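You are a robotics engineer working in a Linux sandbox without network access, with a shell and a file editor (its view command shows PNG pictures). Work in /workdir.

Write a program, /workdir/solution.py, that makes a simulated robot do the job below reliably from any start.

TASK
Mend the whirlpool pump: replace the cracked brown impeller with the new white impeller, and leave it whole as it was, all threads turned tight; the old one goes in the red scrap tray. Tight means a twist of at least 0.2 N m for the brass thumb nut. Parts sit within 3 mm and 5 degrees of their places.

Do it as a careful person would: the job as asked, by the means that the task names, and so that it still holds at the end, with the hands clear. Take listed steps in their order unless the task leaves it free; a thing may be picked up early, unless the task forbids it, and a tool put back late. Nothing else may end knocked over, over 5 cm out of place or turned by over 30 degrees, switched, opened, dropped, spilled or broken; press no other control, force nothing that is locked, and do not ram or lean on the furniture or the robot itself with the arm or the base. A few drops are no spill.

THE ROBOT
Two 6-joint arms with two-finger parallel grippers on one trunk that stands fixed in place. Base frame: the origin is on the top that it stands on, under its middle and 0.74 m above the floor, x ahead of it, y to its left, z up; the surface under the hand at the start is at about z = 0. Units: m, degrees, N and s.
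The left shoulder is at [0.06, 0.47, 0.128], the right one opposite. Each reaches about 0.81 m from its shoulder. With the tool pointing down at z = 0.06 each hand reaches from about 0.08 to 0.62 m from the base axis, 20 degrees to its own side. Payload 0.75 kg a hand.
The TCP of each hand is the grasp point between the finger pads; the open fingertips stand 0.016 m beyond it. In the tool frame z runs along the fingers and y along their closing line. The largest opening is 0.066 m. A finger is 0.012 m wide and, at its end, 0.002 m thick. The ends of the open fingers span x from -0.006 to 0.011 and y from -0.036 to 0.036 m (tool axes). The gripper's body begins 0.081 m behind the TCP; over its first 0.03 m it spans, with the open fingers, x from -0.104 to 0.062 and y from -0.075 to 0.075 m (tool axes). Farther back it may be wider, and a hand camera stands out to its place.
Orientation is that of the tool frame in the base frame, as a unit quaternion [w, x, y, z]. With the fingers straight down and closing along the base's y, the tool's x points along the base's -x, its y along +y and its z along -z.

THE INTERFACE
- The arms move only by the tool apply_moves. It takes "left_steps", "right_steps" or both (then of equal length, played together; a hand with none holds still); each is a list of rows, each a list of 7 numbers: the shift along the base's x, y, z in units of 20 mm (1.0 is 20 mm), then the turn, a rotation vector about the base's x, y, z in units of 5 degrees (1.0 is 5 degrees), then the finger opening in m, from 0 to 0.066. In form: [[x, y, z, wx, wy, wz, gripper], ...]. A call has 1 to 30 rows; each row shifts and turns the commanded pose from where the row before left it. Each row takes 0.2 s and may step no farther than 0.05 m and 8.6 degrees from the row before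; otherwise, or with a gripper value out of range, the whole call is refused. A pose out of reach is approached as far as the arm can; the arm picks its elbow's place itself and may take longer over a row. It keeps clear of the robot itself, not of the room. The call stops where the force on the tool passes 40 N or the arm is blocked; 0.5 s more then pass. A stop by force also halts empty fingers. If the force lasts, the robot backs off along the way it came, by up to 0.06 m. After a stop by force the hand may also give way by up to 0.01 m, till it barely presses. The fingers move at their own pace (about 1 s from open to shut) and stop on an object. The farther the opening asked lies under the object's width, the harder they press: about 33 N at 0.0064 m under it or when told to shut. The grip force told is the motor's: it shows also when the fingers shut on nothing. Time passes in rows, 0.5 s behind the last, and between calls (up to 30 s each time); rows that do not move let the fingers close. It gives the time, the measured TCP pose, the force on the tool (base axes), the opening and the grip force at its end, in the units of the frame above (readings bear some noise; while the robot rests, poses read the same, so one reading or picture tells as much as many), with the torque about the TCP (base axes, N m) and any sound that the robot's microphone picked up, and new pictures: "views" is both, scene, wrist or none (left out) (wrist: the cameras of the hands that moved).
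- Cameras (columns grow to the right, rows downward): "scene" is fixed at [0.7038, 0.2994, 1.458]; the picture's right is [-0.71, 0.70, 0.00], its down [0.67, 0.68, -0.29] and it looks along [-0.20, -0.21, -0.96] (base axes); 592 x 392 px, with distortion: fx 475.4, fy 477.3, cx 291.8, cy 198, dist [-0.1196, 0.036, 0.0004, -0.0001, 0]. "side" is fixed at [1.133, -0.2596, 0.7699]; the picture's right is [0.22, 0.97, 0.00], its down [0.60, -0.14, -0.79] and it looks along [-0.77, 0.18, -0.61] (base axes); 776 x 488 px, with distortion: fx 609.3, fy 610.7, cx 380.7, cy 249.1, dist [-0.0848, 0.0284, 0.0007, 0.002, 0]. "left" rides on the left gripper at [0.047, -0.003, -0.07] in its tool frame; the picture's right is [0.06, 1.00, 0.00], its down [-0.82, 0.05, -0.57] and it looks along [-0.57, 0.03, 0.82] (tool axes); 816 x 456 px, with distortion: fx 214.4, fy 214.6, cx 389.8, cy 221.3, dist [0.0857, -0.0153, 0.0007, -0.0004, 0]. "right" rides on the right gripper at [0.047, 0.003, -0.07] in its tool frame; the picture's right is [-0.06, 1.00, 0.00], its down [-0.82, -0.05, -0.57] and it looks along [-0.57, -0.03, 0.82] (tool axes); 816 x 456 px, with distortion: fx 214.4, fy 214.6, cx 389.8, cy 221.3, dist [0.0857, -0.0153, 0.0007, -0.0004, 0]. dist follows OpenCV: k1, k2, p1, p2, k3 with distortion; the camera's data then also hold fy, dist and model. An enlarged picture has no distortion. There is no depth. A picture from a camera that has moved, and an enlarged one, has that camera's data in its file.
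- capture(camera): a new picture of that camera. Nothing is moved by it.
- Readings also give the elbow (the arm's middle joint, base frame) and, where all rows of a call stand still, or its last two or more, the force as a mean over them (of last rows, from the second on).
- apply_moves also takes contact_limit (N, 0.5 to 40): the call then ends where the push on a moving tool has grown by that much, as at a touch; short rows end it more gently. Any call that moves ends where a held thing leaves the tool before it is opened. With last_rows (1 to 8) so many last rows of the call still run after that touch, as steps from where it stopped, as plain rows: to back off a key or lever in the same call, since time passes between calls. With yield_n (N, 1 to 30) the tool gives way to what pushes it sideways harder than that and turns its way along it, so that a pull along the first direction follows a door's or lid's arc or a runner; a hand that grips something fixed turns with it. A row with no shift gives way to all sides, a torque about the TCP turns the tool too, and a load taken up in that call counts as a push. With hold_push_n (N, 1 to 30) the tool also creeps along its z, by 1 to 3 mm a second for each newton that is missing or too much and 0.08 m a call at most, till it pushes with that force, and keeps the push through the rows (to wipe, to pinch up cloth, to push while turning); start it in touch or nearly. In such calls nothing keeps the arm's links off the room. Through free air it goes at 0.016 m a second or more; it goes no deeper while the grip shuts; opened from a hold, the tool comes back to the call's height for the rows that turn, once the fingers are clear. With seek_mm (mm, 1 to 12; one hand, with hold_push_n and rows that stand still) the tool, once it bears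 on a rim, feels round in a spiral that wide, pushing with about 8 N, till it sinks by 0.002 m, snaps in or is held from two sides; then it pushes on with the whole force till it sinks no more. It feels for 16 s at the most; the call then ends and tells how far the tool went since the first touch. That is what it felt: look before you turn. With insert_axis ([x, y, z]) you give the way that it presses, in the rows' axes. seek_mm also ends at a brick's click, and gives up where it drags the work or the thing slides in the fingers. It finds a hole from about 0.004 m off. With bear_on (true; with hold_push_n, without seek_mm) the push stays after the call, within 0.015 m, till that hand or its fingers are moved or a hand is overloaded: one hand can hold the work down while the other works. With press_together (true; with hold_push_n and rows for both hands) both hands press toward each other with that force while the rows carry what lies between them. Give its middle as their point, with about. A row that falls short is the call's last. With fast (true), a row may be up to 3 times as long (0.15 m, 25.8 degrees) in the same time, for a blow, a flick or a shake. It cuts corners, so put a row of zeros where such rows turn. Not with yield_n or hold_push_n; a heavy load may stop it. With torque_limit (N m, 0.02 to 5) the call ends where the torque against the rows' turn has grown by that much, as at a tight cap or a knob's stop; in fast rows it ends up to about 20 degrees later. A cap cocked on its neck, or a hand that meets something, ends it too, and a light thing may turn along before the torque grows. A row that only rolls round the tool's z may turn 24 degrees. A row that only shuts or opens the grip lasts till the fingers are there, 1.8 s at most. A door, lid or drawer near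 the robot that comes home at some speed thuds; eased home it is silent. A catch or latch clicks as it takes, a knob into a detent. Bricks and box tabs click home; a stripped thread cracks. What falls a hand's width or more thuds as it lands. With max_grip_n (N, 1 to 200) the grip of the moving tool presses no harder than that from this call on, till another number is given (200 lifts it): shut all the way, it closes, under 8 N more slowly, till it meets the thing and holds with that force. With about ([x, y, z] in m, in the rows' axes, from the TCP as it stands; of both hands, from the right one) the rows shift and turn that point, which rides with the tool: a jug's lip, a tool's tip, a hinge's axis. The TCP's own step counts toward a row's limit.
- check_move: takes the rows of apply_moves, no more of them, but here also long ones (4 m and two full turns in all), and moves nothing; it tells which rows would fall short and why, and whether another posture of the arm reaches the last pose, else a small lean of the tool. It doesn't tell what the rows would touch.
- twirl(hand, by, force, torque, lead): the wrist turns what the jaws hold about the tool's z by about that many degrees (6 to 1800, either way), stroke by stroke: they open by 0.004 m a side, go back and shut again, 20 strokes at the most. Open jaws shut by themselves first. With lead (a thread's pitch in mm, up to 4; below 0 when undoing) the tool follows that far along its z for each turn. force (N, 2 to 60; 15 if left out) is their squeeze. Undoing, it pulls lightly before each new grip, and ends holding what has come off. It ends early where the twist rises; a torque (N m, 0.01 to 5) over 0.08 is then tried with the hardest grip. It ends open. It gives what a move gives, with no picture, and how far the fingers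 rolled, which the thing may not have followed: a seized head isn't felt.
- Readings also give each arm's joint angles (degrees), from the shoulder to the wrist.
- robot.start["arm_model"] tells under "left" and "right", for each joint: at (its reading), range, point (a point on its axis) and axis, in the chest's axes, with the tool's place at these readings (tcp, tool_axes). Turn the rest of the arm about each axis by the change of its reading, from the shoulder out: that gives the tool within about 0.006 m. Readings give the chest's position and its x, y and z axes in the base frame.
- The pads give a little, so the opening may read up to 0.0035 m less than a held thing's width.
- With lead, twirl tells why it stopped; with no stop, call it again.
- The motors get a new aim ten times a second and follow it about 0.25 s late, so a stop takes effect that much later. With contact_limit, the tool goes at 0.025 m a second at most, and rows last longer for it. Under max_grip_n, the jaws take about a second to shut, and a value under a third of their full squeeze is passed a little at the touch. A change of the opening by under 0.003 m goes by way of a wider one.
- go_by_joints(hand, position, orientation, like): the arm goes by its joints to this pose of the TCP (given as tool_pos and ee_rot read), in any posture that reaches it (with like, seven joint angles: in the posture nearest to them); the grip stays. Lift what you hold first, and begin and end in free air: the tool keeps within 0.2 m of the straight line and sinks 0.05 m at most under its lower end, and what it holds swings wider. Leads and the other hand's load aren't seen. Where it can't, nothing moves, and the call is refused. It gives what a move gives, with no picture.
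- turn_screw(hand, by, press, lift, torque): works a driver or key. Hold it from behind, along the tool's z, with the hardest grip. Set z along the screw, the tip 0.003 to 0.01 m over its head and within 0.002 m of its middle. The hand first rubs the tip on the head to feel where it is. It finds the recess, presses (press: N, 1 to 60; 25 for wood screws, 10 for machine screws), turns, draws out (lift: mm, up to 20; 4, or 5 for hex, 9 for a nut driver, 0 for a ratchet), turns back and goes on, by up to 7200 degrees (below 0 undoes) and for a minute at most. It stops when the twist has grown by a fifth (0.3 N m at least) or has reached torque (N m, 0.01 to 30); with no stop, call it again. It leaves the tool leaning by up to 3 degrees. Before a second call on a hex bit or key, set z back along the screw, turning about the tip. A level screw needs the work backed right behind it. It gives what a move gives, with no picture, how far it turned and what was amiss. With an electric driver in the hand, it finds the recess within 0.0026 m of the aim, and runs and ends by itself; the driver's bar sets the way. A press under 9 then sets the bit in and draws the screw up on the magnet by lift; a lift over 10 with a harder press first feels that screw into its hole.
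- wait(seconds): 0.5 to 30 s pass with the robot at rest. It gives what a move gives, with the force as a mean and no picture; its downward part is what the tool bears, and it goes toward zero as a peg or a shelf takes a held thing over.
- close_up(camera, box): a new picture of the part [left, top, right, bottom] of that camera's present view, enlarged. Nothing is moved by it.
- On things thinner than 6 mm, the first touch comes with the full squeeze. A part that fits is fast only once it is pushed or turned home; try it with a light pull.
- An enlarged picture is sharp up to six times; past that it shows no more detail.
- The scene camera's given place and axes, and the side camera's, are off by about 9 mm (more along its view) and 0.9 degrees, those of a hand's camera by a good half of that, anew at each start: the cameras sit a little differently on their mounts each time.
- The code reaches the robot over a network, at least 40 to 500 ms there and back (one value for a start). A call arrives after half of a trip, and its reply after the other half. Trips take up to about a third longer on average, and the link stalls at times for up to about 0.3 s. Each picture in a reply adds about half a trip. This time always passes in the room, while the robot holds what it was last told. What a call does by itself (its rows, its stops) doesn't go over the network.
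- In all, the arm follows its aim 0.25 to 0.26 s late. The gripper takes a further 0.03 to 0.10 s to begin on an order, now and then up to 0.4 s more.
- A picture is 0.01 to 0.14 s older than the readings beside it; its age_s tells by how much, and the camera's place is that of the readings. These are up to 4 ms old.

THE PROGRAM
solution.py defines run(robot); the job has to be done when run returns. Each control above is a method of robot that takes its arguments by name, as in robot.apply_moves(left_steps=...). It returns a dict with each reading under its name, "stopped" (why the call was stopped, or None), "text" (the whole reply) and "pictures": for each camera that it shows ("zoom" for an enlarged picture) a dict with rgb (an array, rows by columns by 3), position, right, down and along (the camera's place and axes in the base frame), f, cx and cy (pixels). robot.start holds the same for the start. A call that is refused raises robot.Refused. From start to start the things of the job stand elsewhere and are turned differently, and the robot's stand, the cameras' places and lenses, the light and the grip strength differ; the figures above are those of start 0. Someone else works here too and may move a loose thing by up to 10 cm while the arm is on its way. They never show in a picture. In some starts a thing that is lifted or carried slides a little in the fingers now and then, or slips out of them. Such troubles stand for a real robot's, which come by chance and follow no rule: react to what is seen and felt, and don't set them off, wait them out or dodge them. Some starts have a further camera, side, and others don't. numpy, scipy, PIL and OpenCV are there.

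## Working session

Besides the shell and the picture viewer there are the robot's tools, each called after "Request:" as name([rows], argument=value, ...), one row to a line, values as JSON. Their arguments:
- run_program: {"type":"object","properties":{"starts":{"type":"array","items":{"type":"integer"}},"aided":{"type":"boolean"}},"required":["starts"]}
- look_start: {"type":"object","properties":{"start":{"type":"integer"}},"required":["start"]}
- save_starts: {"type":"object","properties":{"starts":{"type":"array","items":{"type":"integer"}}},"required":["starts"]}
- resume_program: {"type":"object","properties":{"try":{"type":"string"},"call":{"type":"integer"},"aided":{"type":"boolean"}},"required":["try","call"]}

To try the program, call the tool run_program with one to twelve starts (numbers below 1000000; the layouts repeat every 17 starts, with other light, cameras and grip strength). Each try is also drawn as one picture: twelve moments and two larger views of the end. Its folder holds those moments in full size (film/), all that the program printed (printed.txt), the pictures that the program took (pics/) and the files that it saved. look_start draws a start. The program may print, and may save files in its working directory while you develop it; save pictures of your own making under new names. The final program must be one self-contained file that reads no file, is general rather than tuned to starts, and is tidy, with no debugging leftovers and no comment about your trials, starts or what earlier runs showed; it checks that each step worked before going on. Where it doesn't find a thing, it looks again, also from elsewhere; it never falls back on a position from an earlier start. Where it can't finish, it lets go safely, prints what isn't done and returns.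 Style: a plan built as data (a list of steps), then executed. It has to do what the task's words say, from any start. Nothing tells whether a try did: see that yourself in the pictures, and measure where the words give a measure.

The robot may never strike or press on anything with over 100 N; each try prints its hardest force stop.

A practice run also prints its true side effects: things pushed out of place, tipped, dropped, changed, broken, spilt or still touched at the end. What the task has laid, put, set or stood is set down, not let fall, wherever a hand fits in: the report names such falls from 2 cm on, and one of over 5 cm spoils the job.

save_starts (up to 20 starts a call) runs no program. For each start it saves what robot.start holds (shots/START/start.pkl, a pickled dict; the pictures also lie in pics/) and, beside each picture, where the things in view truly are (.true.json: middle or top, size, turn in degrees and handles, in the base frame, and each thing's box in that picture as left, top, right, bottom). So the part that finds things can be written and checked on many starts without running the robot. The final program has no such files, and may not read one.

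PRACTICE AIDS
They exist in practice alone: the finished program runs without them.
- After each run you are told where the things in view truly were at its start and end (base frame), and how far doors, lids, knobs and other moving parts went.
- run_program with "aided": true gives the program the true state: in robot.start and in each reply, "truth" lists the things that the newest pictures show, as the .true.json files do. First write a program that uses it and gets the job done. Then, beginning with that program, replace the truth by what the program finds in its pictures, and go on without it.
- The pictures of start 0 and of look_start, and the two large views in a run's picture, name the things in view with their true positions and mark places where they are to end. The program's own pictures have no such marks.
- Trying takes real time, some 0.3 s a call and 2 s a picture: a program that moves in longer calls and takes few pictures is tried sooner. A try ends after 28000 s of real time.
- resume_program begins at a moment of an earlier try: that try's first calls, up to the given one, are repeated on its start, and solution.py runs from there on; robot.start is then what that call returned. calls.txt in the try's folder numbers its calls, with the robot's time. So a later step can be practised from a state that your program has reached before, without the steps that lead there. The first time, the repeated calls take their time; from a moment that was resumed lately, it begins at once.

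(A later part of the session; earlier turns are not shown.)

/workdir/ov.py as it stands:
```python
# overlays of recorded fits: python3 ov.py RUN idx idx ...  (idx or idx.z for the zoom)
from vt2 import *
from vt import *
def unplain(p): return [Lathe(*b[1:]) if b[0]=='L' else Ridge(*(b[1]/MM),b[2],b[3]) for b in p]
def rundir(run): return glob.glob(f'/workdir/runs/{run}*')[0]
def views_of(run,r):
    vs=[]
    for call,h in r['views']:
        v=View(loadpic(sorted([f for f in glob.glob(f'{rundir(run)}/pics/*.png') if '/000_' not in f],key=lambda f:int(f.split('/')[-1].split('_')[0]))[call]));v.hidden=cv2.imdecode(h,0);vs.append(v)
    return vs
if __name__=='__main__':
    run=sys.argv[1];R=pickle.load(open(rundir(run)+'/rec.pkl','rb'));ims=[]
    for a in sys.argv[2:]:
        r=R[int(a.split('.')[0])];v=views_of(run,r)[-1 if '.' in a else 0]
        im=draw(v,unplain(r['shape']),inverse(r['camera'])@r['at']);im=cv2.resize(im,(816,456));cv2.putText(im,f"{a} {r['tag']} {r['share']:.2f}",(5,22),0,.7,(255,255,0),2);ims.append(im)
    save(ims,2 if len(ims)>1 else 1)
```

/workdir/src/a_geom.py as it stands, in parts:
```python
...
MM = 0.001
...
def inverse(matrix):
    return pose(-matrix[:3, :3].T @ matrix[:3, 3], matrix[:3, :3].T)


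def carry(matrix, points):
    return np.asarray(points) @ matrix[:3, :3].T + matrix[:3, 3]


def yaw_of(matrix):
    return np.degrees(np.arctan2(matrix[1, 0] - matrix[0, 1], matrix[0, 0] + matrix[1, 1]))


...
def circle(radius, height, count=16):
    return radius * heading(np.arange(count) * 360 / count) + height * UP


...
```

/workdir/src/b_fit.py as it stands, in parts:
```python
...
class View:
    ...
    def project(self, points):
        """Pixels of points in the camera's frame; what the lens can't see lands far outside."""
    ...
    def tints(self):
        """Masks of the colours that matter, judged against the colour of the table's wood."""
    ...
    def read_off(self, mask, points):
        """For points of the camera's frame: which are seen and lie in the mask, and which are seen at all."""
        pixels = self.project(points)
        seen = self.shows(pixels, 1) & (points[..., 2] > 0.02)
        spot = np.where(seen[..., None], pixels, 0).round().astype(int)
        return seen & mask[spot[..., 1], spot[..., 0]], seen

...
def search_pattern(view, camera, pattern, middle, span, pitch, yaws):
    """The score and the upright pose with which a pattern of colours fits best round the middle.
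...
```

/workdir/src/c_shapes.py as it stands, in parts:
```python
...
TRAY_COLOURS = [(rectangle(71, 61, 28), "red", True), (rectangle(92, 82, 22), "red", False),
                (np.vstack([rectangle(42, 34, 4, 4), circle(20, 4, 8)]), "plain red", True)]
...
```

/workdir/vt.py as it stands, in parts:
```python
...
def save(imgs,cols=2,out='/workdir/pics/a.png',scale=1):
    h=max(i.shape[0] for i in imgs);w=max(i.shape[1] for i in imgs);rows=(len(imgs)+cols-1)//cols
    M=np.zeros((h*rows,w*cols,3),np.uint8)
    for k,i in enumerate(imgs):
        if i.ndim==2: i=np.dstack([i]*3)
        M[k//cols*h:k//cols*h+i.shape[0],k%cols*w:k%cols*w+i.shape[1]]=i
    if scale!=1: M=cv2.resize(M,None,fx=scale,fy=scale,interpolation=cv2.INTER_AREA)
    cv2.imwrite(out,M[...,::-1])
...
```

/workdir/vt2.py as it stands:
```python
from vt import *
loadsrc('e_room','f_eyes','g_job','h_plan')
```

```bash
cd /workdir && awk '$1>=208 && $1<=268' runs/018_start14/log.txt | grep -v -e twist | cut -c1-170 | head -120
```

```text
 209  506.0  #120 pump10 0.65 [169.9 -101.7 135.0] y128.6 ax(-0.0,-0.1)
 209  506.0  #121 nut 0.69 [236.2 -142.4 147.1] y-31.4 ax(0.1,-0.8)
 209  506.0  #122 pump10 0.66 [169.9 -101.8 134.9] y128.7 ax(0.1,-0.1)
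 209  506.0  = see_pump [-73.2 -26.3 12.4] y-160.1 ax(-0.6,0.4)
 210  509.4  >r 1 p[236.1 -142.5 182.9] y61 l-0 lag[-2.0 -0.6 1.3] [ 0.2  0.3 -0.2] w26.0 F[0.1, 0.7, 5.5] Tz-0.03 
 211  510.5  >r 1 p[235.8 -142.8 184.5] y61 l-0 lag[-2.3 -0.9 -3.1] [ 0.2  0.3 -0.2] w26.0 F[-4.1, -7.3, -5.7] Tz-0.03 
 212  511.6  >r 1 p[235.5 -142.9 189.6] y62 l-1 lag[-2.6 -1.0 -4.0] [-0.1  0.4 -0.1] w26.0 F[-4.1, -6.6, -6.0] Tz-0.01 
 213  512.6  >r 1 p[235.0 -144.1 192.5] y62 l-1 lag[-3.1 -2.2 -7.1] [-0.5  0.6 -0.1] w26.0 F[-3.0, -5.7, -5.6] Tz0.01 
 214  512.6  TRUTH nut 236 -145 176 y153 t1
 215  512.6  #123 nut 0.72 [235.3 -144.5 156.3] y-31.2 ax(-0.8,0.4)
 215  512.6  #124 pump9 0.61 [169.8 -101.9 134.7] y128.8 ax(-0.2,-0.0)
 215  512.6  = see_pump [-74.3 -24.4 21.4] y-160.0 ax(0.7,0.2)
 216  515.5  >r 4 p[235.7 -142.6 227.4] y62 l-1 lag[-2.4 -0.7 -5.2] [-0.5  0.6 -0.1] w26.0 F[-3.0, -6.0, -6.8] Tz-0.01 
 216  515.5 PUT_DOWN third nut
 217  515.5  TRUTH nut 237 -144 211 y153 t1 | leaf 395 -424 133 y140 t0
 217  515.5  #125 nut 0.83 [236.2 -142.9 191.0] y-31.2 ax(-0.9,0.3)
 218  521.2  >r 13 p[387.2 -150.6 82.4] y33 l-2 lag[-3.0 -0.7 -2.0] [-0.2 -0.  -0. ] w26.0 F[-0.6, 0.6, 3.3] Tz0.06 
 219  521.2  TRUTH nut -92 -211 19 y-150 t0 | nut 387 -150 65 y124 t1 | nut -2 -270 19 y-132 t0
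 219  521.2  #126 nut 0.88 [387.0 -150.7 45.3] y-60.0 ax(0.6,0.3)
 220  523.5  >r 4 p[387.1 -151.0 46.0] y33 l-1 lag[-2.7 -0.9 0.9] [ 0.2  0.1 -0. ] w26.0 F[1.2, 0.6, 3.8] Tz-0.03 
 221  524.5  >r 1 p[387.2 -151.0 43.1] y33 l-1 lag[-2.6 -0.9 1.0] [ 0.2  0.1 -0. ] w26.0 F[0.8, 1.4, 5.0] Tz0.0 
 222  525.6  >r 1 p[387.1 -151.0 40.9] y33 l-1 lag[-2.7 -0.9 1.8] [ 0.2  0.1 -0. ] w26.0 F[0.7, 1.5, 3.8] Tz0.0 
 223  526.6  >r 1 p[387.3 -151.0 37.7] y33 l-1 lag[-2.5 -0.9 1.6] [ 0.2  0.1 -0. ] w26.0 F[1.4, 2.0, 4.1] Tz-0.05 
 224  527.7  >r 1 p[387.5 -150.6 36.2] y33 l-1 lag[-2.3 -0.5 3.1] [ 0.2  0.1 -0. ] w26.0 F[0.7, 1.2, 8.4] Tz0.02 
 224  527.7  LET_GO right
 225  529.2   >r 2 p[387.4 -150.6 35.7] y33 l-1 lag[-2.8 -0.9 0.4] [ 0.2  0.1 -0. ] w45.4 F[-1.5, -1.6, 1.2] Tz-0.03 
 226  531.0   >r 5 p[384.8 -152.6 68.8] y33 l-3 lag[-5.4 -2.9 -14.5] [-1.1  1.5  0.1] w45.4 F[0.2, 1.0, -6.7] Tz-0.02 
 227  531.0  TRUTH moto 172 -100 81 y127 t0 | nut 387 -150 19 y124 t0 | tray 511 -254 7 y134 t0 | tray 383 39 15 y138 t0
 228  531.0  #127 nut 0.76 [386.8 -150.2 -0.3] y-60.0 ax(-0.3,-0.2)
 228  531.0 PICK cover
 228  531.0  = best_grip (right 73.39 20)
 229  545.8  >r 19 p[170.6 -101.4 239.1] y73 l19 lag[1.6 2.8 -6.4] [-0.7  0.6 -0. ] w66.0 F[3.3, 11.8, 4.7] Tz-0.01 
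 230  545.8  TRUTH cove 172 -101 167 y127 t0
 230  545.8  #128 pump9 0.70 [171.2 -100.5 133.5] y128.3 ax(-0.3,0.4)
 230  545.8  #129 pump9 0.70 [171.2 -100.5 133.5] y128.3 ax(-0.3,0.4)
 230  545.8  #130 cov 0.74 [171.2 -100.5 133.6] y128.3 ax(-0.3,0.3)
 230  545.8  #131 pump9 0.70 [171.2 -100.5 133.5] y128.3 ax(-0.3,0.4)
 230  545.8  = see_pump [0.1 -0.0 0.1] y-0.1 ax(-0.1,0.1)
 231  549.9  >r 5 p[165.8 -103.8 210.7] y74 l21 lag[-2.4 1.0 2.2] [0.6 0.4 0.3] w66.0 F[0.9, 1.5, 4.7] Tz-0.03 
 232  549.9  TRUTH impe 172 -100 155 y127 t0
 232  549.9  #132 pump9 0.68 [170.7 -100.2 133.4] y128.3 ax(-0.0,0.0)
 232  549.9  #133 cov 0.72 [170.7 -100.2 133.5] y128.3 ax(-0.1,0.0)
 232  549.9  #134 pump9 0.68 [170.7 -100.2 133.5] y128.3 ax(-0.0,0.0)
 232  549.9  = see_pump [-0.0 0.0 0.1] y-0.0 ax(0.0,0.1)
 233  553.3  >r 5 p[169.1 -103.9 182.5] y73 l20 lag[-3.3 -0.4 0.7] [0.5 0.6 0.3] w66.0 F[0.0, 0.8, 5.0] Tz-0.05 
 234  555.3  >r 5 p[170.1 -103.1 185.0] y73 l20 lag[-3.1 -1.0 1.7] [0.7 0.5 0.1] w66.0 F[-0.8, 0.0, 4.2] Tz-0.07 
 235  555.3  TRUTH impe 561 -70 16 y133 t0
 235  555.3  #135 pump9 0.67 [170.8 -100.4 134.0] y128.1 ax(0.2,-0.1)
 235  555.3  #136 cov 0.73 [170.9 -100.4 134.0] y128.1 ax(0.2,-0.0)
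 235  555.3  #137 pump9 0.67 [170.8 -100.4 134.0] y128.1 ax(0.2,-0.1)
 235  555.3  = see_pump [-0.0 -0.0 0.0] y0.0 ax(0.0,0.0)
 236  558.8  >r 1 p[170.5 -103.5 183.6] y73 l20 lag[-2.7 -1.4 0.3] [0.4 0.5 0.1] w49.4 F[-0.1, -4.8, 1.6] Tz0.05 
 237  559.8  >r 1 p[170.4 -104.0 185.1] y73 l19 lag[-2.8 -1.9 -4.2] [-0.   0.8 -0.2] w49.4 F[-1.6, -5.9, -7.1] Tz-0.06 
 238  560.9  >r 1 p[170.3 -103.8 189.8] y73 l19 lag[-2.9 -1.7 -5.5] [-0.4  0.8 -0.2] w49.4 F[-2.2, -4.6, -7.0] Tz-0.06 
 239  561.9  >r 1 p[170.6 -103.4 193.9] y73 l19 lag[-2.6 -1.3 -7.4] [-0.4  0.8 -0.2] w49.4 F[-3.0, -2.4, -8.4] Tz-0.12 
 240  561.9  TRUTH cove 173 -101 177 y127 t1
 240  561.9  #138 cov 0.80 [171.3 -101.4 143.2] y128.0 ax(0.3,0.7)
 240  561.9  #139 pump30 0.63 [171.3 -100.0 132.9] y128.1 ax(-0.1,0.0)
 240  561.9  = see_pump [-1.1 0.8 10.3] y-0.1 ax(0.3,-0.8)
 241  564.4  >r 5 p[170.3 -102.8 234.8] y73 l18 lag[-2.9 -0.7 -11.5] [-1.3  0.9  0.1] w49.4 F[-0.6, 0.2, -7.8] Tz0.0 
 241  564.4 PUT_DOWN cover
 242  564.4  TRUTH cove 173 -101 218 y127 t1
 242  564.4  #140 cov 0.79 [170.8 -101.6 184.1] y128.3 ax(0.5,1.7)
 243  572.1  >r 22 p[120.9 145.4 104.8] y-265 l19 lag[0.8 -1.7 -5.9] [-0.5  0.9 -0.2] w49.4 F[0.4, -6.1, 1.3] Tz0.03 
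 244  572.1  TRUTH cove 120 149 91 y148 t1
 244  572.1  #141 cov 0.70 [120.0 147.8 54.2] y149.8 ax(1.0,0.4)
 245  574.6  >r 5 p[121.2 143.3 53.9] y-265 l19 lag[1.1 -3.9 -4.7] [-0.5  0.7 -0.4] w49.4 F[0.3, 1.0, 3.3] Tz-0.01 
 246  575.8  >r 1 p[121.0 143.5 49.7] y-265 l19 lag[0.9 -3.7 -5.9] [-0.5  0.6 -0.3] w49.4 F[-0.1, 2.8, 3.6] Tz-0.01 
 247  576.9  >r 1 p[121.0 143.2 47.0] y-265 l19 lag[0.9 -4.0 -5.6] [-0.7  0.6 -0.3] w49.4 F[-0.1, -1.9, 1.6] Tz-0.01 
 248  577.9  >r 1 p[121.4 144.5 46.6] y-265 l19 lag[1.3 -2.7 -3.0] [-0.3  0.5 -0.1] w49.4 F[1.3, 6.0, 6.1] Tz-0.15 
 249  578.9  >r 1 p[121.2 145.4 46.0] y-265 l20 lag[1.1 -1.8 -0.6] [ 0.1  0.4 -0.1] w49.4 F[1.4, 15.0, 9.9] Tz0.09 
 249  578.9  LET_GO right
 250  580.6   >r 2 p[119.4 145.1 45.6] y-265 l20 lag[-0.7 -4.2 -5.1] [-0.   0.5 -0. ] w66.1 F[-0.5, -7.9, 0.9] Tz-0.04 
 251  582.6   >r 6 p[118.1 145.1 93.1] y-265 l18 lag[-2.0 -4.2 -17.6] [-1.4  0.6  0.4] w66.1 F[-1.5, -9.2, -5.2] Tz-0.02 
 252  582.6  TRUTH cove 120 150 32 y148 t0
 252  582.6  #142 cov 0.76 [120.6 149.2 -5.4] y149.7 ax(-0.1,0.0)
 252  582.6 PICK brown impeller
 252  582.6  = best_grip (right 73.25 10)
 253  590.9  >r 18 p[170.3 -101.7 210.3] y74 l9 lag[-0.5 -0.5 -5.5] [-0.6  0.6  0.4] w43.9 F[3.5, 11.9, 4.2] Tz0.02 
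 254  590.9  TRUTH leaf 395 -424 133 y140 t0
 254  590.9  #143 pump30 0.80 [170.6 -99.6 133.4] y128.4 ax(0.2,-0.5)
 254  590.9  #144 pump30 0.80 [170.6 -99.6 133.4] y128.4 ax(0.2,-0.5)
 254  590.9  #145 imp 0.78 [170.6 -99.8 137.4] y129.2 ax(-0.1,-1.5)
 254  590.9  #146 pump30 0.79 [170.6 -99.6 133.4] y128.4 ax(0.2,-0.5)
 254  590.9  = see_pump [-0.1 0.0 4.0] y0.8 ax(-0.5,0.9)
 255  594.9  >r 5 p[169.4 -101.7 195.9] y73 l11 lag[-1.6 -0.8 1.1] [ 0.6  0.3 -0.1] w43.9 F[-0.5, 1.1, 4.9] Tz-0.02 
 256  594.9  TRUTH nut -92 -211 19 y-150 t0
 256  594.9  #147 pump30 0.75 [171.0 -100.2 133.6] y128.3 ax(-0.1,0.1)
 256  594.9  #148 imp 0.73 [171.1 -100.4 137.3] y129.3 ax(-1.1,-0.9)
 256  594.9  #149 pump30 0.75 [171.0 -100.2 133.6] y128.3 ax(-0.1,0.1)
 256  594.9  = see_pump [-0.2 -0.0 3.7] y1.0 ax(-0.2,1.4)
 257  598.4  >r 5 p[170.0 -102.5 171.5] y74 l10 lag[-2.2 -2.0 1.1] [0.6 0.4 0.2] w43.9 F[-0.8, 0.3, 4.8] Tz-0.03 
 258  600.3  >r 5 p[170.9 -101.1 172.4] y73 l10 lag[-1.9 -1.8 2.1] [ 0.4  0.3 -0.2] w43.9 F[0.6, 0.7, 4.0] Tz-0.02 
 259  600.3  #150 pump30 0.74 [171.2 -100.4 133.2] y127.8 ax(0.2,0.1)
 259  600.3  #151 imp 0.69 [171.3 -100.3 137.7] y126.4 ax(0.5,0.3)
 259  600.3  #152 pump30 0.74 [171.2 -100.4 133.2] y127.8 ax(0.3,0.1)
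 259  600.3  = see_pump [-0.0 -0.0 4.4] y-1.3 ax(-0.0,-0.3)
 260  603.0  >r 1 p[171.1 -101.1 171.6] y73 l10 lag[-1.7 -1.8 1.3] [0.6 0.2 0.1] w22.5 F[0.0, 1.0, 6.4] Tz0.0 
 261  604.0  >r 1 p[171.0 -101.1 171.7] y73 l10 lag[-1.8 -1.8 -4.6] [0.6 0.2 0.1] w22.5 F[-1.3, -3.1, -6.6] Tz-0.03 
 262  605.2  >r 1 p[170.9 -101.5 176.6] y74 l10 lag[-1.9 -2.2 -5.7] [0.1 0.4 0.5] w22.5 F[-0.5, -2.1, -6.4] Tz0.02  heard: pop
 263  606.2  >r 1 p[171.1 -101.3 183.0] y73 l9 lag[-1.7 -2.0 -5.3] [-0.1  0.6  0.3] w22.5 F[-0.1, -1.6, -8.3] Tz0.03 
 264  606.2  TRUTH impe 172 -101 166 y127 t0
 264  606.2  #153 imp 0.70 [171.5 -101.0 148.5] y127.9 ax(0.0,-0.2)
 264  606.2  #154 pump5 0.86 [171.5 -100.3 133.3] y127.7 ax(0.1,0.1)
 264  606.2  = see_pump [-0.5 0.5 15.2] y0.2 ax(-0.2,0.3)
 265  608.3  >r 3 p[171.6 -101.9 207.0] y73 l9 lag[-1.2 -2.6 -11.3] [-1.1  0.9  0.2] w22.5 F[-1.0, -1.2, -5.9] Tz0.03 
 266  613.6 >r 15 p[353.9 -84.8 143.3] y13 l-1 lag[-1.1 -2.0 -13.7] [-1.5  0.7  0.1] w22.5 F[12.4, 16.8, 0.4] Tz0.04 
 267  613.6 TRUTH nut -2 -270 19 y-132 t0 | impe 352 -86 126 y66 t11
 267  613.6 #155 imp 0.69 [348.4 -86.9 108.6] y67.3 ax(10.4,3.4)
 268  613.6 TRUTH moto 172 -100 81 y127 t0 | nut 387 -150 19 y124 t0
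 268  613.6 pattern red 3 0.76 [373.7 42.8 0.0] y143.0 ax(0.0,0.0)
 268  613.6 RECOVER
```

```bash
cd /workdir && cat > t17.py <<'E'
from ov import *
run='018_start14';R=pickle.load(open(rundir(run)+'/rec.pkl','rb'));r=R[155]
r2=dict(r,views=[(r['views'][0][0]+1,r['views'][0][1])]);v=views_of(run,r2)[0]
sc,at=search_pattern(v,r['camera'],TRAY_COLOURS,np.array([.383,.039,0]),.12,.015,np.arange(0,180,15));print(sc,at[:3,3],yaw_of(at))
img=v.rgb.copy()
for P,t,w in TRAY_COLOURS:
    pts=carry(inverse(r['camera'])@at,P*MM);h,s=v.read_off(v.tints[t],pts);print(t,w,h.sum(),s.sum(),len(s))
    for p in v.project(pts): cv2.circle(img,tuple(p.round().astype(int)),2,(0,255,0) if w else (255,0,255),-1)
save([img,v.tints['red']*np.uint8(120)+v.tints['plain red']*np.uint8(120)])
E
python3 t17.py
```

```text
0.7777777777777777 [0.372 0.039 0.   ] 141.875
red True 8 10 24
red False 0 12 24
plain red True 10 11 24
```

View /workdir/pics/a.png

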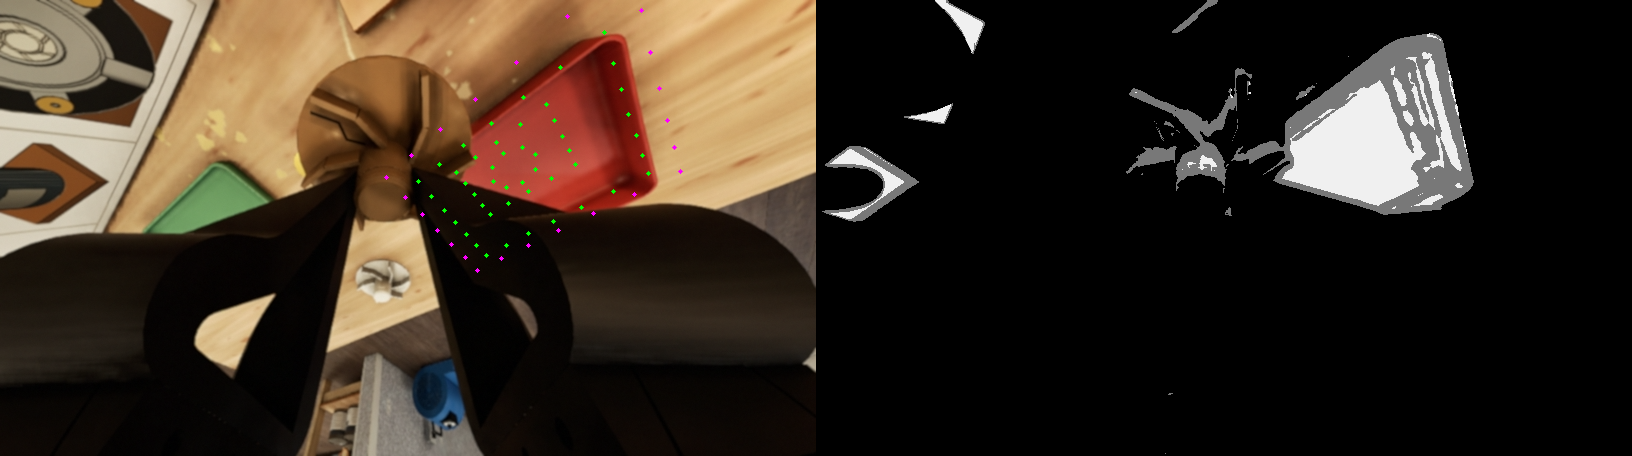

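```bash
cd /workdir && awk '$1>=245 && $1<=400' runs/018_start0/log.txt | grep -v -e twist -e ' #[0-9]* pump' | cut -c1-150 | awk '!/>[lr] 1 p/ || /heard|stopped/'
```

```text
 245  672.3  #117 nut 0.76 [148.8 -152.1 0.9] y-29.7 ax(-0.2,-0.5)
 245  672.3 PICK cover
 245  672.3  = best_grip (left -61.66 0)
 247  687.8  >r 24 p[299.7 -471.4 337.2] y0 l14 lag[1.6 -1.4 5.4] [0.9 0.5 0.2] w45.2 F[6.1, -0.3, 7.4] Tz-0.01 
 248  694.5  >l 22 p[292.5 37.1 250.8] y-62 l-1 lag[-0.9 -0.3 3.2] [0.1 0.9 0.2] w65.9 F[-11.2, 20.0, -12.4] Tz0.04 
 249  694.5  TRUTH cove 296 33 167 y118 t0
 249  694.5  #120 cov 0.82 [299.0 35.1 134.6] y117.2 ax(0.8,0.3)
 249  694.5  = see_pump [0.0 -0.0 0.0] y0.0 ax(-0.2,0.1)
 250  699.1  >l 5 p[307.5 39.9 213.6] y-62 l1 lag[6.0 3.6 13.2] [-0.8 -0.  -0. ] w65.6 F[7.8, -10.0, 17.9] Tz-0.1 
 251  699.1  TRUTH nut 236 296 19 y-170 t0
 251  699.1  #123 cov 0.80 [299.9 37.0 133.9] y117.1 ax(-0.3,-0.5)
 251  699.1  = see_pump [0.0 -0.1 -0.1] y0.0 ax(-0.1,0.1)
 252  703.1  >l 5 p[307.2 41.3 213.5] y-61 l3 lag[0.0 0.0 0.0] [0. 0. 0.] w65.9 F[-5.6, 11.5, -6.3] Tz0.02 stopped in row 5 (left hand): the force on 
 252  703.1  !!TROUBLE the left arm was stopped in row 5 (left hand): the force on the tool passed its limit at 40 N (the readings are from after the 
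 252  703.1 RECOVER
 254  706.2  >l 5 p[307.3 41.9 260.4] y-61 l3 lag[0.1 0.6 1.9] [-0.  -0.3  0. ] w65.9 F[-11.1, 19.7, -12.6] Tz-0.01 
 254  706.2 PICK cover
 254  706.2  = best_grip (left -61.09 0)
 255  713.0  >l 6 p[297.8 39.3 250.0] y-61 l1 lag[-0.4 0.4 4.9] [-0.4 -0.5 -0.3] w65.9 F[-4.3, 7.7, -2.5] Tz-0.03 
 256  713.0  TRUTH cove 296 34 167 y118 t0
 256  713.0  #127 cov 0.81 [299.7 35.9 134.7] y117.0 ax(0.2,0.1)
 256  713.0  = see_pump [0.1 -0.0 0.1] y0.1 ax(-0.3,0.0)
 257  717.8  >l 5 p[301.3 37.8 206.1] y-61 l0 lag[1.0 1.5 7.5] [-0.5 -1.  -0. ] w65.9 F[1.3, -3.1, 4.9] Tz0.01 
 258  717.8  #130 cov 0.78 [300.0 37.6 134.3] y116.8 ax(-0.1,-0.5)
 258  717.8  = see_pump [0.1 -0.0 -0.1] y0.0 ax(-0.1,0.0)
 259  721.7  >l 5 p[300.5 37.0 184.7] y-61 l-0 lag[1.6 1.4 6.8] [-0.6 -0.8  0. ] w65.9 F[1.7, -3.5, 4.3] Tz0.01 
 260  721.7  #133 cov 0.81 [299.7 36.9 134.8] y116.7 ax(-0.0,0.0)
 260  721.7  = see_pump [0.0 -0.0 -0.0] y0.0 ax(-0.0,0.0)
 265  728.9  TRUTH cove 295 34 179 y118 t0
 265  728.9  #135 cov 0.84 [298.9 37.0 145.7] y116.8 ax(0.2,0.0)
 265  728.9  = see_pump [1.2 0.5 11.7] y0.1 ax(-0.1,-0.1)
 266  731.8  >l 5 p[297.8 39.1 241.4] y-61 l-1 lag[0.7 0.3 0.5] [ 0.1 -0.2  0. ] w49.3 F[-10.9, 20.6, -13.0] Tz0.03 
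 266  731.8 PUT_DOWN cover
 267  731.8  TRUTH cove 294 37 225 y118 t0 | nut 327 237 19 y-176 t0
 267  731.8  #137 cov 0.81 [297.5 39.3 192.1] y116.8 ax(0.1,-0.0)
 269  743.0  >l 32 p[-147.8 155.4 112.1] y-118 l-1 lag[2.3 5.7 2.8] [-0.4 -0.6 -0.5] w48.9 F[6.2, 9.5, -3.0] Tz-0.07 
 270  743.0  TRUTH cove -157 153 95 y56 t1 | leaf 378 -398 133 y140 t0
 270  743.0  #138 cov 0.58 [-146.5 156.7 61.3] y59.0 ax(-1.1,-0.7)
 270  743.0  #139 cov 0.63 [-146.5 156.7 61.2] y61.9 ax(-1.1,-0.7)
 271  747.0  >l 5 p[-150.6 151.4 66.4] y-120 l1 lag[-0.3 2.1 7.5] [-0.9  0.2  0. ] w48.9 F[-0.6, -0.1, 3.6] Tz-0.03 
 278  755.4  LET_GO left
 279  757.0   >l 2 p[-150.0 151.6 47.1] y-121 l1 lag[0.6 3.3 5.7] [-0.5  0.2 -0.2] w66.0 F[2.2, 5.0, 0.8] Tz-0.01 
 280  759.1   >l 6 p[-149.0 153.1 95.7] y-121 l-1 lag[1.6 4.8 -5.7] [ 0.9 -0.9 -0.3] w66.0 F[-0.9, 0.3, -7.8] Tz-0.01 
 281  759.1  TRUTH moto 295 33 81 y118 t0 | cove -161 147 32 y53 t0 | tray 98 160 15 y150 t0
 281  759.1  #140 cov 0.76 [-150.8 151.1 -2.1] y52.0 ax(-0.2,-0.3)
 281  759.1 PICK brown impeller
 281  759.1  = best_grip (left -61.06 0)
 282  768.9  >l 28 p[298.3 37.0 219.1] y-61 l0 lag[-1.6 0.8 2.1] [-0.3 -0.5 -0.3] w44.1 F[-9.8, 18.4, -8.9] Tz0.02 
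 283  768.9  TRUTH tray 516 -248 7 y135 t0
 283  768.9  #143 imp 0.85 [299.8 36.2 138.2] y118.4 ax(-0.7,0.6)
 283  768.9  = see_pump [0.2 -0.0 4.2] y1.1 ax(0.6,0.2)
 284  773.2  >l 5 p[303.0 36.0 194.6] y-61 l1 lag[1.7 0.6 6.7] [-0.7 -0.9 -0.1] w44.1 F[-1.3, 0.9, 1.9] Tz-0.02 
 285  773.2  TRUTH impe 295 33 155 y118 t0
 285  773.2  #146 imp 0.81 [300.0 36.4 138.8] y118.3 ax(-0.7,0.5)
 285  773.2  = see_pump [0.2 -0.0 4.1] y1.2 ax(0.6,0.2)
 286  776.7  >l 5 p[299.0 36.9 173.3] y-61 l-0 lag[0.9 1.2 7.4] [-0.5 -1.  -0.1] w44.1 F[1.9, -2.8, 5.2] Tz-0.01 
 287  778.9  >l 5 p[299.8 36.2 172.1] y-61 l-0 lag[0.9 1.1 6.8] [-0.5 -0.7 -0.2] w44.1 F[2.0, -2.5, 5.0] Tz0.0 
 288  778.9  TRUTH impe 561 -96 16 y-178 t0
 288  778.9  #149 imp 0.75 [299.9 36.4 139.1] y117.5 ax(-0.2,-0.2)
 288  778.9  = see_pump [0.1 -0.0 4.2] y0.7 ax(0.1,0.2)
 291  784.3  >l 1 p[299.4 36.6 175.4] y-61 l-1 lag[0.5 1.5 -1.9] [ 0.5 -0.2 -0.1] w22.9 F[-5.7, 12.3, -7.0] Tz0.0  heard: pop
 293  785.5  TRUTH nut 152 -155 19 y166 t0 | impe 295 33 166 y118 t0
 293  785.5  #151 imp 0.79 [299.1 36.8 148.5] y117.3 ax(0.6,-0.5)
 293  785.5  = see_pump [0.8 0.1 14.6] y0.4 ax(-0.5,-0.1)
 294  787.8  >l 3 p[299.2 36.7 214.6] y-61 l-0 lag[0.3 1.6 1.3] [ 0.  -0.3  0.1] w22.9 F[-10.0, 19.2, -8.9] Tz0.06 
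 295  794.1 >l 18 p[188.0 258.0 166.8] y-66 l1 lag[-0.1 0.7 9.8] [-0.6 -0.8  0.2] w22.9 F[1.4, -0.2, 5.2] Tz0.06 
 296  794.1 TRUTH nut 236 296 19 y-170 t0 | impe 183 253 152 y111 t2
 296  794.1 #153 imp 0.75 [188.8 257.0 133.8] y111.4 ax(-1.3,2.4)
 297  794.1 TRUTH impe 183 253 151 y111 t2
 297  794.1 pattern red 3 0.81 [95.0 173.6 0.0] y54.5 ax(0.0,0.0)
 297  794.1 PUT_DOWN brown impeller
 298  794.1  #154 imp 0.74 [188.7 256.9 133.8] y111.1 ax(-1.6,2.6)
 299  801.4  >l 10 p[94.3 174.0 91.6] y-82 l-1 lag[-0.8 0.9 9.6] [-0.8 -0.2 -0.1] w22.9 F[-0.2, 0.0, 3.9] Tz0.03 
 300  801.4  TRUTH impe 87 169 77 y94 t1
 300  801.4  #155 imp 0.73 [94.4 174.2 58.7] y94.4 ax(-0.3,0.4)
 301  803.9  >l 4 p[94.1 173.3 54.4] y-83 l-1 lag[-1.0 0.2 9.5] [-0.9 -0.2 -0.2] w22.9 F[-0.6, -1.5, 3.6] Tz-0.01 
 308  812.2  LET_GO left
 309  813.8   >l 2 p[94.1 173.7 34.4] y-83 l-1 lag[-1.1 0.5 8.7] [-0.9 -0.2 -0.5] w43.9 F[-0.5, -0.6, 0.9] Tz-0.01 
 310  815.8   >l 5 p[94.0 179.0 71.0] y-83 l-2 lag[-1.2 5.8 0.3] [ 0.7 -0.1 -0.4] w43.9 F[0.1, 0.3, -7.3] Tz-0.02 
 311  815.8  TRUTH nut 327 237 19 y-176 t0 | impe 87 168 20 y94 t0
 311  815.8  #156 imp 0.78 [94.1 172.2 1.1] y93.7 ax(0.3,1.5)
 312  821.1 >l 7 p[89.1 223.5 163.0] y-83 l0 lag[-0.1 0.3 6.0] [-0.1 -0.2 -0.2] w43.9 F[2.0, -10.0, 2.9] Tz0.0 
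 313  821.1 TRUTH leaf 378 -398 133 y140 t0
 313  821.1 #157 imp 0.83 [93.6 172.6 4.5] y94.3 ax(0.4,0.7)
 314  821.1 TRUTH moto 295 33 81 y118 t0
 314  821.1 pattern red 3 0.83 [105.4 166.7 0.0] y147.5 ax(0.0,0.0)
 314  821.1 SLIP_ON white impeller 0.026 0.004 20 0.0007
 314  821.1  PICK white impeller
 314  821.1   = best_grip (right 36.63 40)
 315  828.9   >l 15 p[299.4 468.1 334.8] y-0 l15 lag[1.1 -1.9 3.0] [ 0.3  0.1 -0.3] w43.9 F[0.2, -0.9, -7.2] Tz-0.02 
 316  836.4   >r 25 p[557.8 -103.4 73.4] y37 l39 lag[-2.6 -5.5 -4.0] [-0.3  1.5  0.3] w43.5 F[-12.7, -9.0, 1.1] Tz-0.01 
 317  836.4   TRUTH cove -161 147 32 y53 t0
 317  836.4   #158 imp 0.68 [560.8 -98.8 2.3] y2.4 ax(-1.2,-1.5)
 318  841.0   >r 6 p[557.8 -97.3 59.4] y37 l41 lag[-1.4 -0.6 2.8] [0.8 1.  0.3] w43.5 F[1.8, 1.1, 4.8] Tz-0.01 
 319  841.0   #159 imp 0.60 [561.3 -98.6 2.6] y2.2 ax(-1.4,-1.6)
 320  843.9   >r 6 p[556.7 -102.2 35.3] y37 l40 lag[-1.7 -0.7 3.2] [0.5 0.9 0.9] w43.5 F[1.9, 1.6, 5.8] Tz-0.01 
 321  843.9   #160 imp 0.52 [561.9 -99.1 2.4] y1.8 ax(-0.9,-0.9)
 323  848.2   >r 5 p[552.9 -106.4 53.9] y37 l37 lag[-5.5 -4.9 -23.2] [-1.1  3.1  0.6] w22.8 F[-0.2, 0.7, -7.1] Tz-0.03 
 324  848.2  TRUTH impe 557 -100 36 y-177 t2
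 324  848.2  #161 imp 0.56 [557.5 -103.1 22.9] y0.7 ax(1.4,1.0)
 324  848.2  #162 imp 0.57 [557.4 -103.1 22.9] y2.7 ax(1.8,1.1)
 325  856.5  >r 21 p[303.4 29.0 207.7] y-269 l37 lag[3.8 -0.3 -13.0] [-1.9  2.   0.2] w22.8 F[11.2, 16.1, 3.2] Tz0.08 
 326  856.5  TRUTH impe 303 34 188 y-123 t3 | tray 98 160 15 y150 t0 | tray 516 -248 7 y135 t0
 326  856.5  #163 imp 0.63 [302.3 34.6 176.6] y57.0 ax(2.2,2.3)
 326  856.5  = see_pump [-2.9 -6.8 37.5] y-60.1 ax(1.3,-3.0)
 326  856.5  ALIGN white impeller [-0.0 -0.0 31.0] y-60.0 ax(-0.0,-0.0) 0.0007
 327  860.3   >r 6 p[290.1 26.1 217.8] y-268 l41 lag[-1.1 -1.3 3.9] [-0.4  0.8  0.8] w22.8 F[0.8, 1.6, 5.2] Tz0.08 
 328  862.5   >r 6 p[294.9 28.1 201.1] y-269 l39 lag[-1.1 -0.3 4.1] [-0.4  1.   0.9] w22.8 F[0.9, 2.1, 5.1] Tz0.13 
 329  862.5   TRUTH impe 295 34 181 y-123 t1 | nut 152 -155 19 y166 t0
 329  862.5   #166 imp 0.62 [294.9 34.9 170.2] y57.1 ax(0.1,0.1)
 329  862.5   = see_pump [1.1 -0.2 30.0] y-60.0 ax(-0.0,-0.1)
 330  865.8   >r 6 p[295.2 26.6 202.1] y-269 l40 lag[-1.1 -0.7 4.1] [-0.4  1.   0.9] w22.8 F[1.1, 2.1, 5.1] Tz0.08 
 331  865.8   TRUTH impe 295 32 182 y-123 t1 | nut 236 296 19 y-170 t0
 331  865.8   #168 imp 0.62 [295.3 33.5 171.2] y57.0 ax(0.1,-0.1)
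 331  865.8   #169 imp 0.61 [295.3 33.5 171.2] y56.7 ax(0.1,-0.2)
 331  865.8   = see_pump [-0.0 0.4 31.7] y-60.1 ax(-0.2,-0.3)
 342  880.7  >r 1 p[295.8 26.2 175.0] y-269 l40 lag[-0.5 -1.1 4.5] [-0.3  0.8  0.8] w22.8 F[1.5, 2.7, 6.0] Tz0.16  heard: snap
 343  880.7  TRUTH impe 295 32 155 y-123 t1
 343  880.7  #171 imp 0.59 [295.9 33.0 144.1] y57.1 ax(-0.0,0.0)
 343  880.7  #172 imp 0.59 [295.9 33.0 144.1] y57.1 ax(-0.0,0.1)
 343  880.7  = see_pump [0.1 -0.0 4.6] y-60.0 ax(0.3,-0.0)
 343  880.7  LET_GO right
 344  884.0   >r 2 p[300.7 24.0 173.7] y-269 l40 lag[3.8 -2.9 2.8] [-0.3  1.   0.3] w43.7 F[-0.5, -0.7, 4.0] Tz-0.08 
 345  886.0   >r 5 p[298.1 24.6 199.1] y-269 l38 lag[1.2 -2.3 -16.8] [-2.   2.   0.8] w43.7 F[0.7, -0.6, -6.1] Tz-0.1 
 345  886.0 CHECK_SEAT white impeller
 346  886.0  TRUTH impe 295 33 155 y-123 t0
 346  886.0  #175 imp 0.64 [294.9 33.0 142.8] y54.3 ax(0.2,0.0)
 346  886.0  = see_pump [-0.6 0.3 4.4] y-61.1 ax(-0.5,0.2)
 346  886.0 SLIP_ON cover 0.021 0 12 0.0007
 346  886.0  PICK cover
 346  886.0   = best_grip (left -123.5 0)
 347  895.7   >r 21 p[302.5 -471.3 338.0] y0 l15 lag[4.4 -1.3 6.2] [0.8 0.4 0.3] w43.7 F[7.8, 0.9, 7.1] Tz-0.05 
 348  903.7   >l 28 p[-148.7 156.2 114.7] y-124 l0 lag[2.2 5.4 5.8] [-0.2 -0.1 -0.1] w65.9 F[6.3, 9.6, -1.2] Tz0.01 
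 349  903.7   TRUTH nut 327 237 19 y-176 t0
 349  903.7   #177 cov 0.79 [-151.3 150.7 -2.1] y52.0 ax(0.0,-0.2)
 350  907.5   >l 5 p[-151.4 143.7 70.8] y-123 l1 lag[2.1 -1.5 9.7] [-0.9  0.2  0.1] w65.9 F[1.6, 0.6, 2.7] Tz-0.05 
 351  907.5   TRUTH impe 87 168 20 y94 t0
 351  907.5   #178 cov 0.77 [-150.6 150.4 -1.3] y51.7 ax(0.0,-0.2)
 352  910.3   >l 5 p[-150.3 150.8 50.0] y-124 l0 lag[2.4 -0.9 10.0] [-1.   0.2 -0.1] w65.9 F[-0.5, -2.8, 5.1] Tz-0.07 
 353  910.3   TRUTH leaf 378 -398 133 y140 t0
 353  910.3   #179 cov 0.74 [-150.9 150.8 -1.3] y51.7 ax(-0.0,-0.2)
 355  915.3   >l 6 p[-148.0 155.7 94.2] y-124 l-2 lag[4.7 4.0 -5.8] [ 0.9 -1.   0.1] w49.3 F[0.5, -2.3, -9.8] Tz-0.06 
 356  915.3  TRUTH moto 295 33 81 y118 t0 | cove -158 152 78 y53 t1
 356  915.3  #180 cov 0.77 [-147.7 156.3 43.2] y51.7 ax(-0.6,-1.4)
 358  926.8  >l 35 p[345.8 67.6 243.9] y-60 l-1 lag[0.9 0.5 3.0] [-0.1  0.   0.1] w49.3 F[-12.8, 19.5, -12.7] Tz-0.06 
 359  926.8  TRUTH cove 343 65 226 y116 t0
 359  926.8  #181 cov 0.80 [346.2 67.0 193.1] y115.5 ax(0.0,0.1)
 359  926.8  = see_pump [7.1 -56.6 52.0] y-1.5 ax(0.1,-2.1)
 360  932.7  >l 8 p[296.0 38.0 248.0] y-58 l-0 lag[0.3 0.8 5.1] [-0.2 -0.3 -0. ] w49.3 F[-2.6, 4.7, -0.4] Tz-0.09 
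 361  934.7  >l 5 p[298.6 35.0 226.5] y-58 l-0 lag[1.9 1.1 6.6] [-0.4 -0.7 -0. ] w49.3 F[2.9, -2.9, 3.6] Tz0.03 
 361  934.7  ALIGN cover [0.0 0.0 26.0] y0.0 ax(-0.0,-0.0) 0.0007
 362  936.7   >l 5 p[296.9 34.6 219.5] y-58 l-1 lag[1.8 1.0 8.2] [-0.6 -0.5 -0. ] w49.3 F[2.3, -2.4, 4.2] Tz0.02 
 363  936.7   TRUTH cove 294 32 201 y118 t2
 363  936.7   #184 cov 0.78 [297.2 34.0 168.7] y116.9 ax(0.2,0.1)
 364  936.7   TRUTH tray 98 160 15 y150 t0
 364  936.7   #186 cov 0.78 [297.2 34.0 168.7] y116.9 ax(0.2,0.1)
 364  936.7   = see_pump [-1.1 -1.2 34.6] y0.1 ax(-0.1,0.2)
 364  936.7   = see_pump [-1.1 -1.2 34.6] y0.1 ax(-0.1,0.2)
 365  941.2   >l 5 p[296.0 34.9 207.5] y-58 l-1 lag[2.3 0.7 4.7] [-0.  -0.7  0.2] w49.3 F[0.7, -0.2, 1.7] Tz-0.01 
 366  943.4   >l 5 p[294.1 34.4 212.9] y-58 l-0 lag[1.0 -0.0 6.7] [-0.2 -0.9  0.2] w49.3 F[1.9, -2.2, 3.2] Tz0.0 
 367  943.4   TRUTH cove 290 31 194 y117 t2 | tray 516 -248 7 y135 t0
 367  943.4   #189 cov 0.79 [294.7 33.7 162.1] y116.8 ax(-0.2,0.1)
 367  943.4   = see_pump [0.2 2.4 27.5] y0.1 ax(0.2,-0.1)
 368  946.5   >l 5 p[296.2 35.6 209.0] y-59 l-1 lag[0.8 0.5 4.3] [-0.1 -0.5 -0.1] w49.3 F[4.1, -5.0, 4.6] Tz0.06 
 369  948.6   >l 5 p[298.1 35.5 213.2] y-58 l-0 lag[2.5 0.9 6.0] [-0.3 -0.6  0. ] w49.3 F[-0.1, -0.8, 3.3] Tz-0.01 
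 370  948.6   TRUTH cove 295 32 195 y118 t2 | nut 152 -155 19 y166 t0
 370  948.6   #191 cov 0.79 [298.7 34.8 162.4] y116.8 ax(-0.2,0.2)
 370  948.6   = see_pump [-0.4 -2.3 28.3] y0.1 ax(0.3,0.4)
 371  951.7   >l 5 p[296.0 35.2 212.3] y-58 l-1 lag[2.2 1.3 7.4] [-0.3 -0.7 -0.1] w49.3 F[2.3, -2.2, 3.9] Tz-0.01 
 372  951.7   TRUTH cove 293 32 194 y117 t2 | nut 236 296 19 y-170 t0
 372  951.7   #193 cov 0.79 [296.5 34.6 161.5] y116.6 ax(-0.1,0.0)
 372  951.7   = see_pump [0.5 0.2 27.3] y-0.1 ax(0.1,0.2)
 386  968.0  TRUTH cove 295 32 167 y118 t0 | impe 295 33 155 y-123 t0
 386  968.0  #195 cov 0.78 [298.0 34.9 134.4] y116.7 ax(1.4,0.5)
 386  968.0  = see_pump [-0.2 -0.7 0.2] y-0.1 ax(-0.2,-1.4)
 386  968.0  LET_GO left
 387  970.5   >l 2 p[296.5 36.3 181.5] y-58 l-1 lag[0.1 1.8 4.4] [-0.2 -0.5  0.1] w66.2 F[-7.8, 15.1, -4.7] Tz0.02 
 388  972.7   >l 6 p[296.1 35.4 240.4] y-58 l-1 lag[-0.0 0.3 3.3] [-0.  -0.3  0. ] w66.2 F[-9.2, 20.0, -11.4] Tz-0.02 
 388  972.7 CHECK_SEAT cover
 389  972.7  TRUTH nut 327 237 19 y-176 t0 | impe 87 168 20 y94 t0
 389  972.7  #198 cov 0.82 [296.5 33.4 134.6] y117.0 ax(1.6,0.5)
 389  972.7  = see_pump [-0.0 0.1 0.1] y-0.0 ax(0.1,-0.1)
 389  972.7 SLIP_ON first nut 0.021 0.012 8 0.00045
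 389  972.7  PICK first nut
 389  972.7   = best_grip (left -28.39 0)
 390  980.4   >l 17 p[238.1 300.1 96.1] y-29 l1 lag[-1.1 -0.6 11.7] [-0.5 -0.9 -0.2] w45.0 F[0.0, -2.0, 3.8] Tz0.05 
 391  980.4   TRUTH moto 295 33 81 y118 t0 | leaf 378 -398 133 y140 t0
 392  980.4   #200 nut 0.78 [240.0 300.4 -0.9] y-120.0 ax(0.3,0.4)
 393  984.1   >l 5 p[241.8 302.9 54.5] y-28 l0 lag[0.5 1.7 12.1] [-0.4 -1.4  0. ] w45.0 F[0.8, -0.3, 4.7] Tz-0.05 
 395  984.1   #201 nut 0.69 [239.7 300.6 0.5] y-120.0 ax(-0.8,0.7)
 396  987.9   >l 5 p[239.9 300.9 36.6] y-28 l-0 lag[1.2 1.6 11.2] [-0.3 -1.4  0. ] w45.0 F[1.1, -0.6, 5.8] Tz-0.11 
 398  987.9   #202 nut 0.73 [239.3 300.8 0.5] y-120.0 ax(-0.8,0.7)
 400  993.0   >l 5 p[235.2 304.1 76.3] y-28 l-2 lag[-3.5 4.8 2.9] [ 1.  -0.2  0.5] w0.0 F[-0.2, -0.2, -7.0] Tz-0.04 
 400  993.0   !!TROUBLE the first nut slipped out of the fingers
 400  993.0 RECOVER
```

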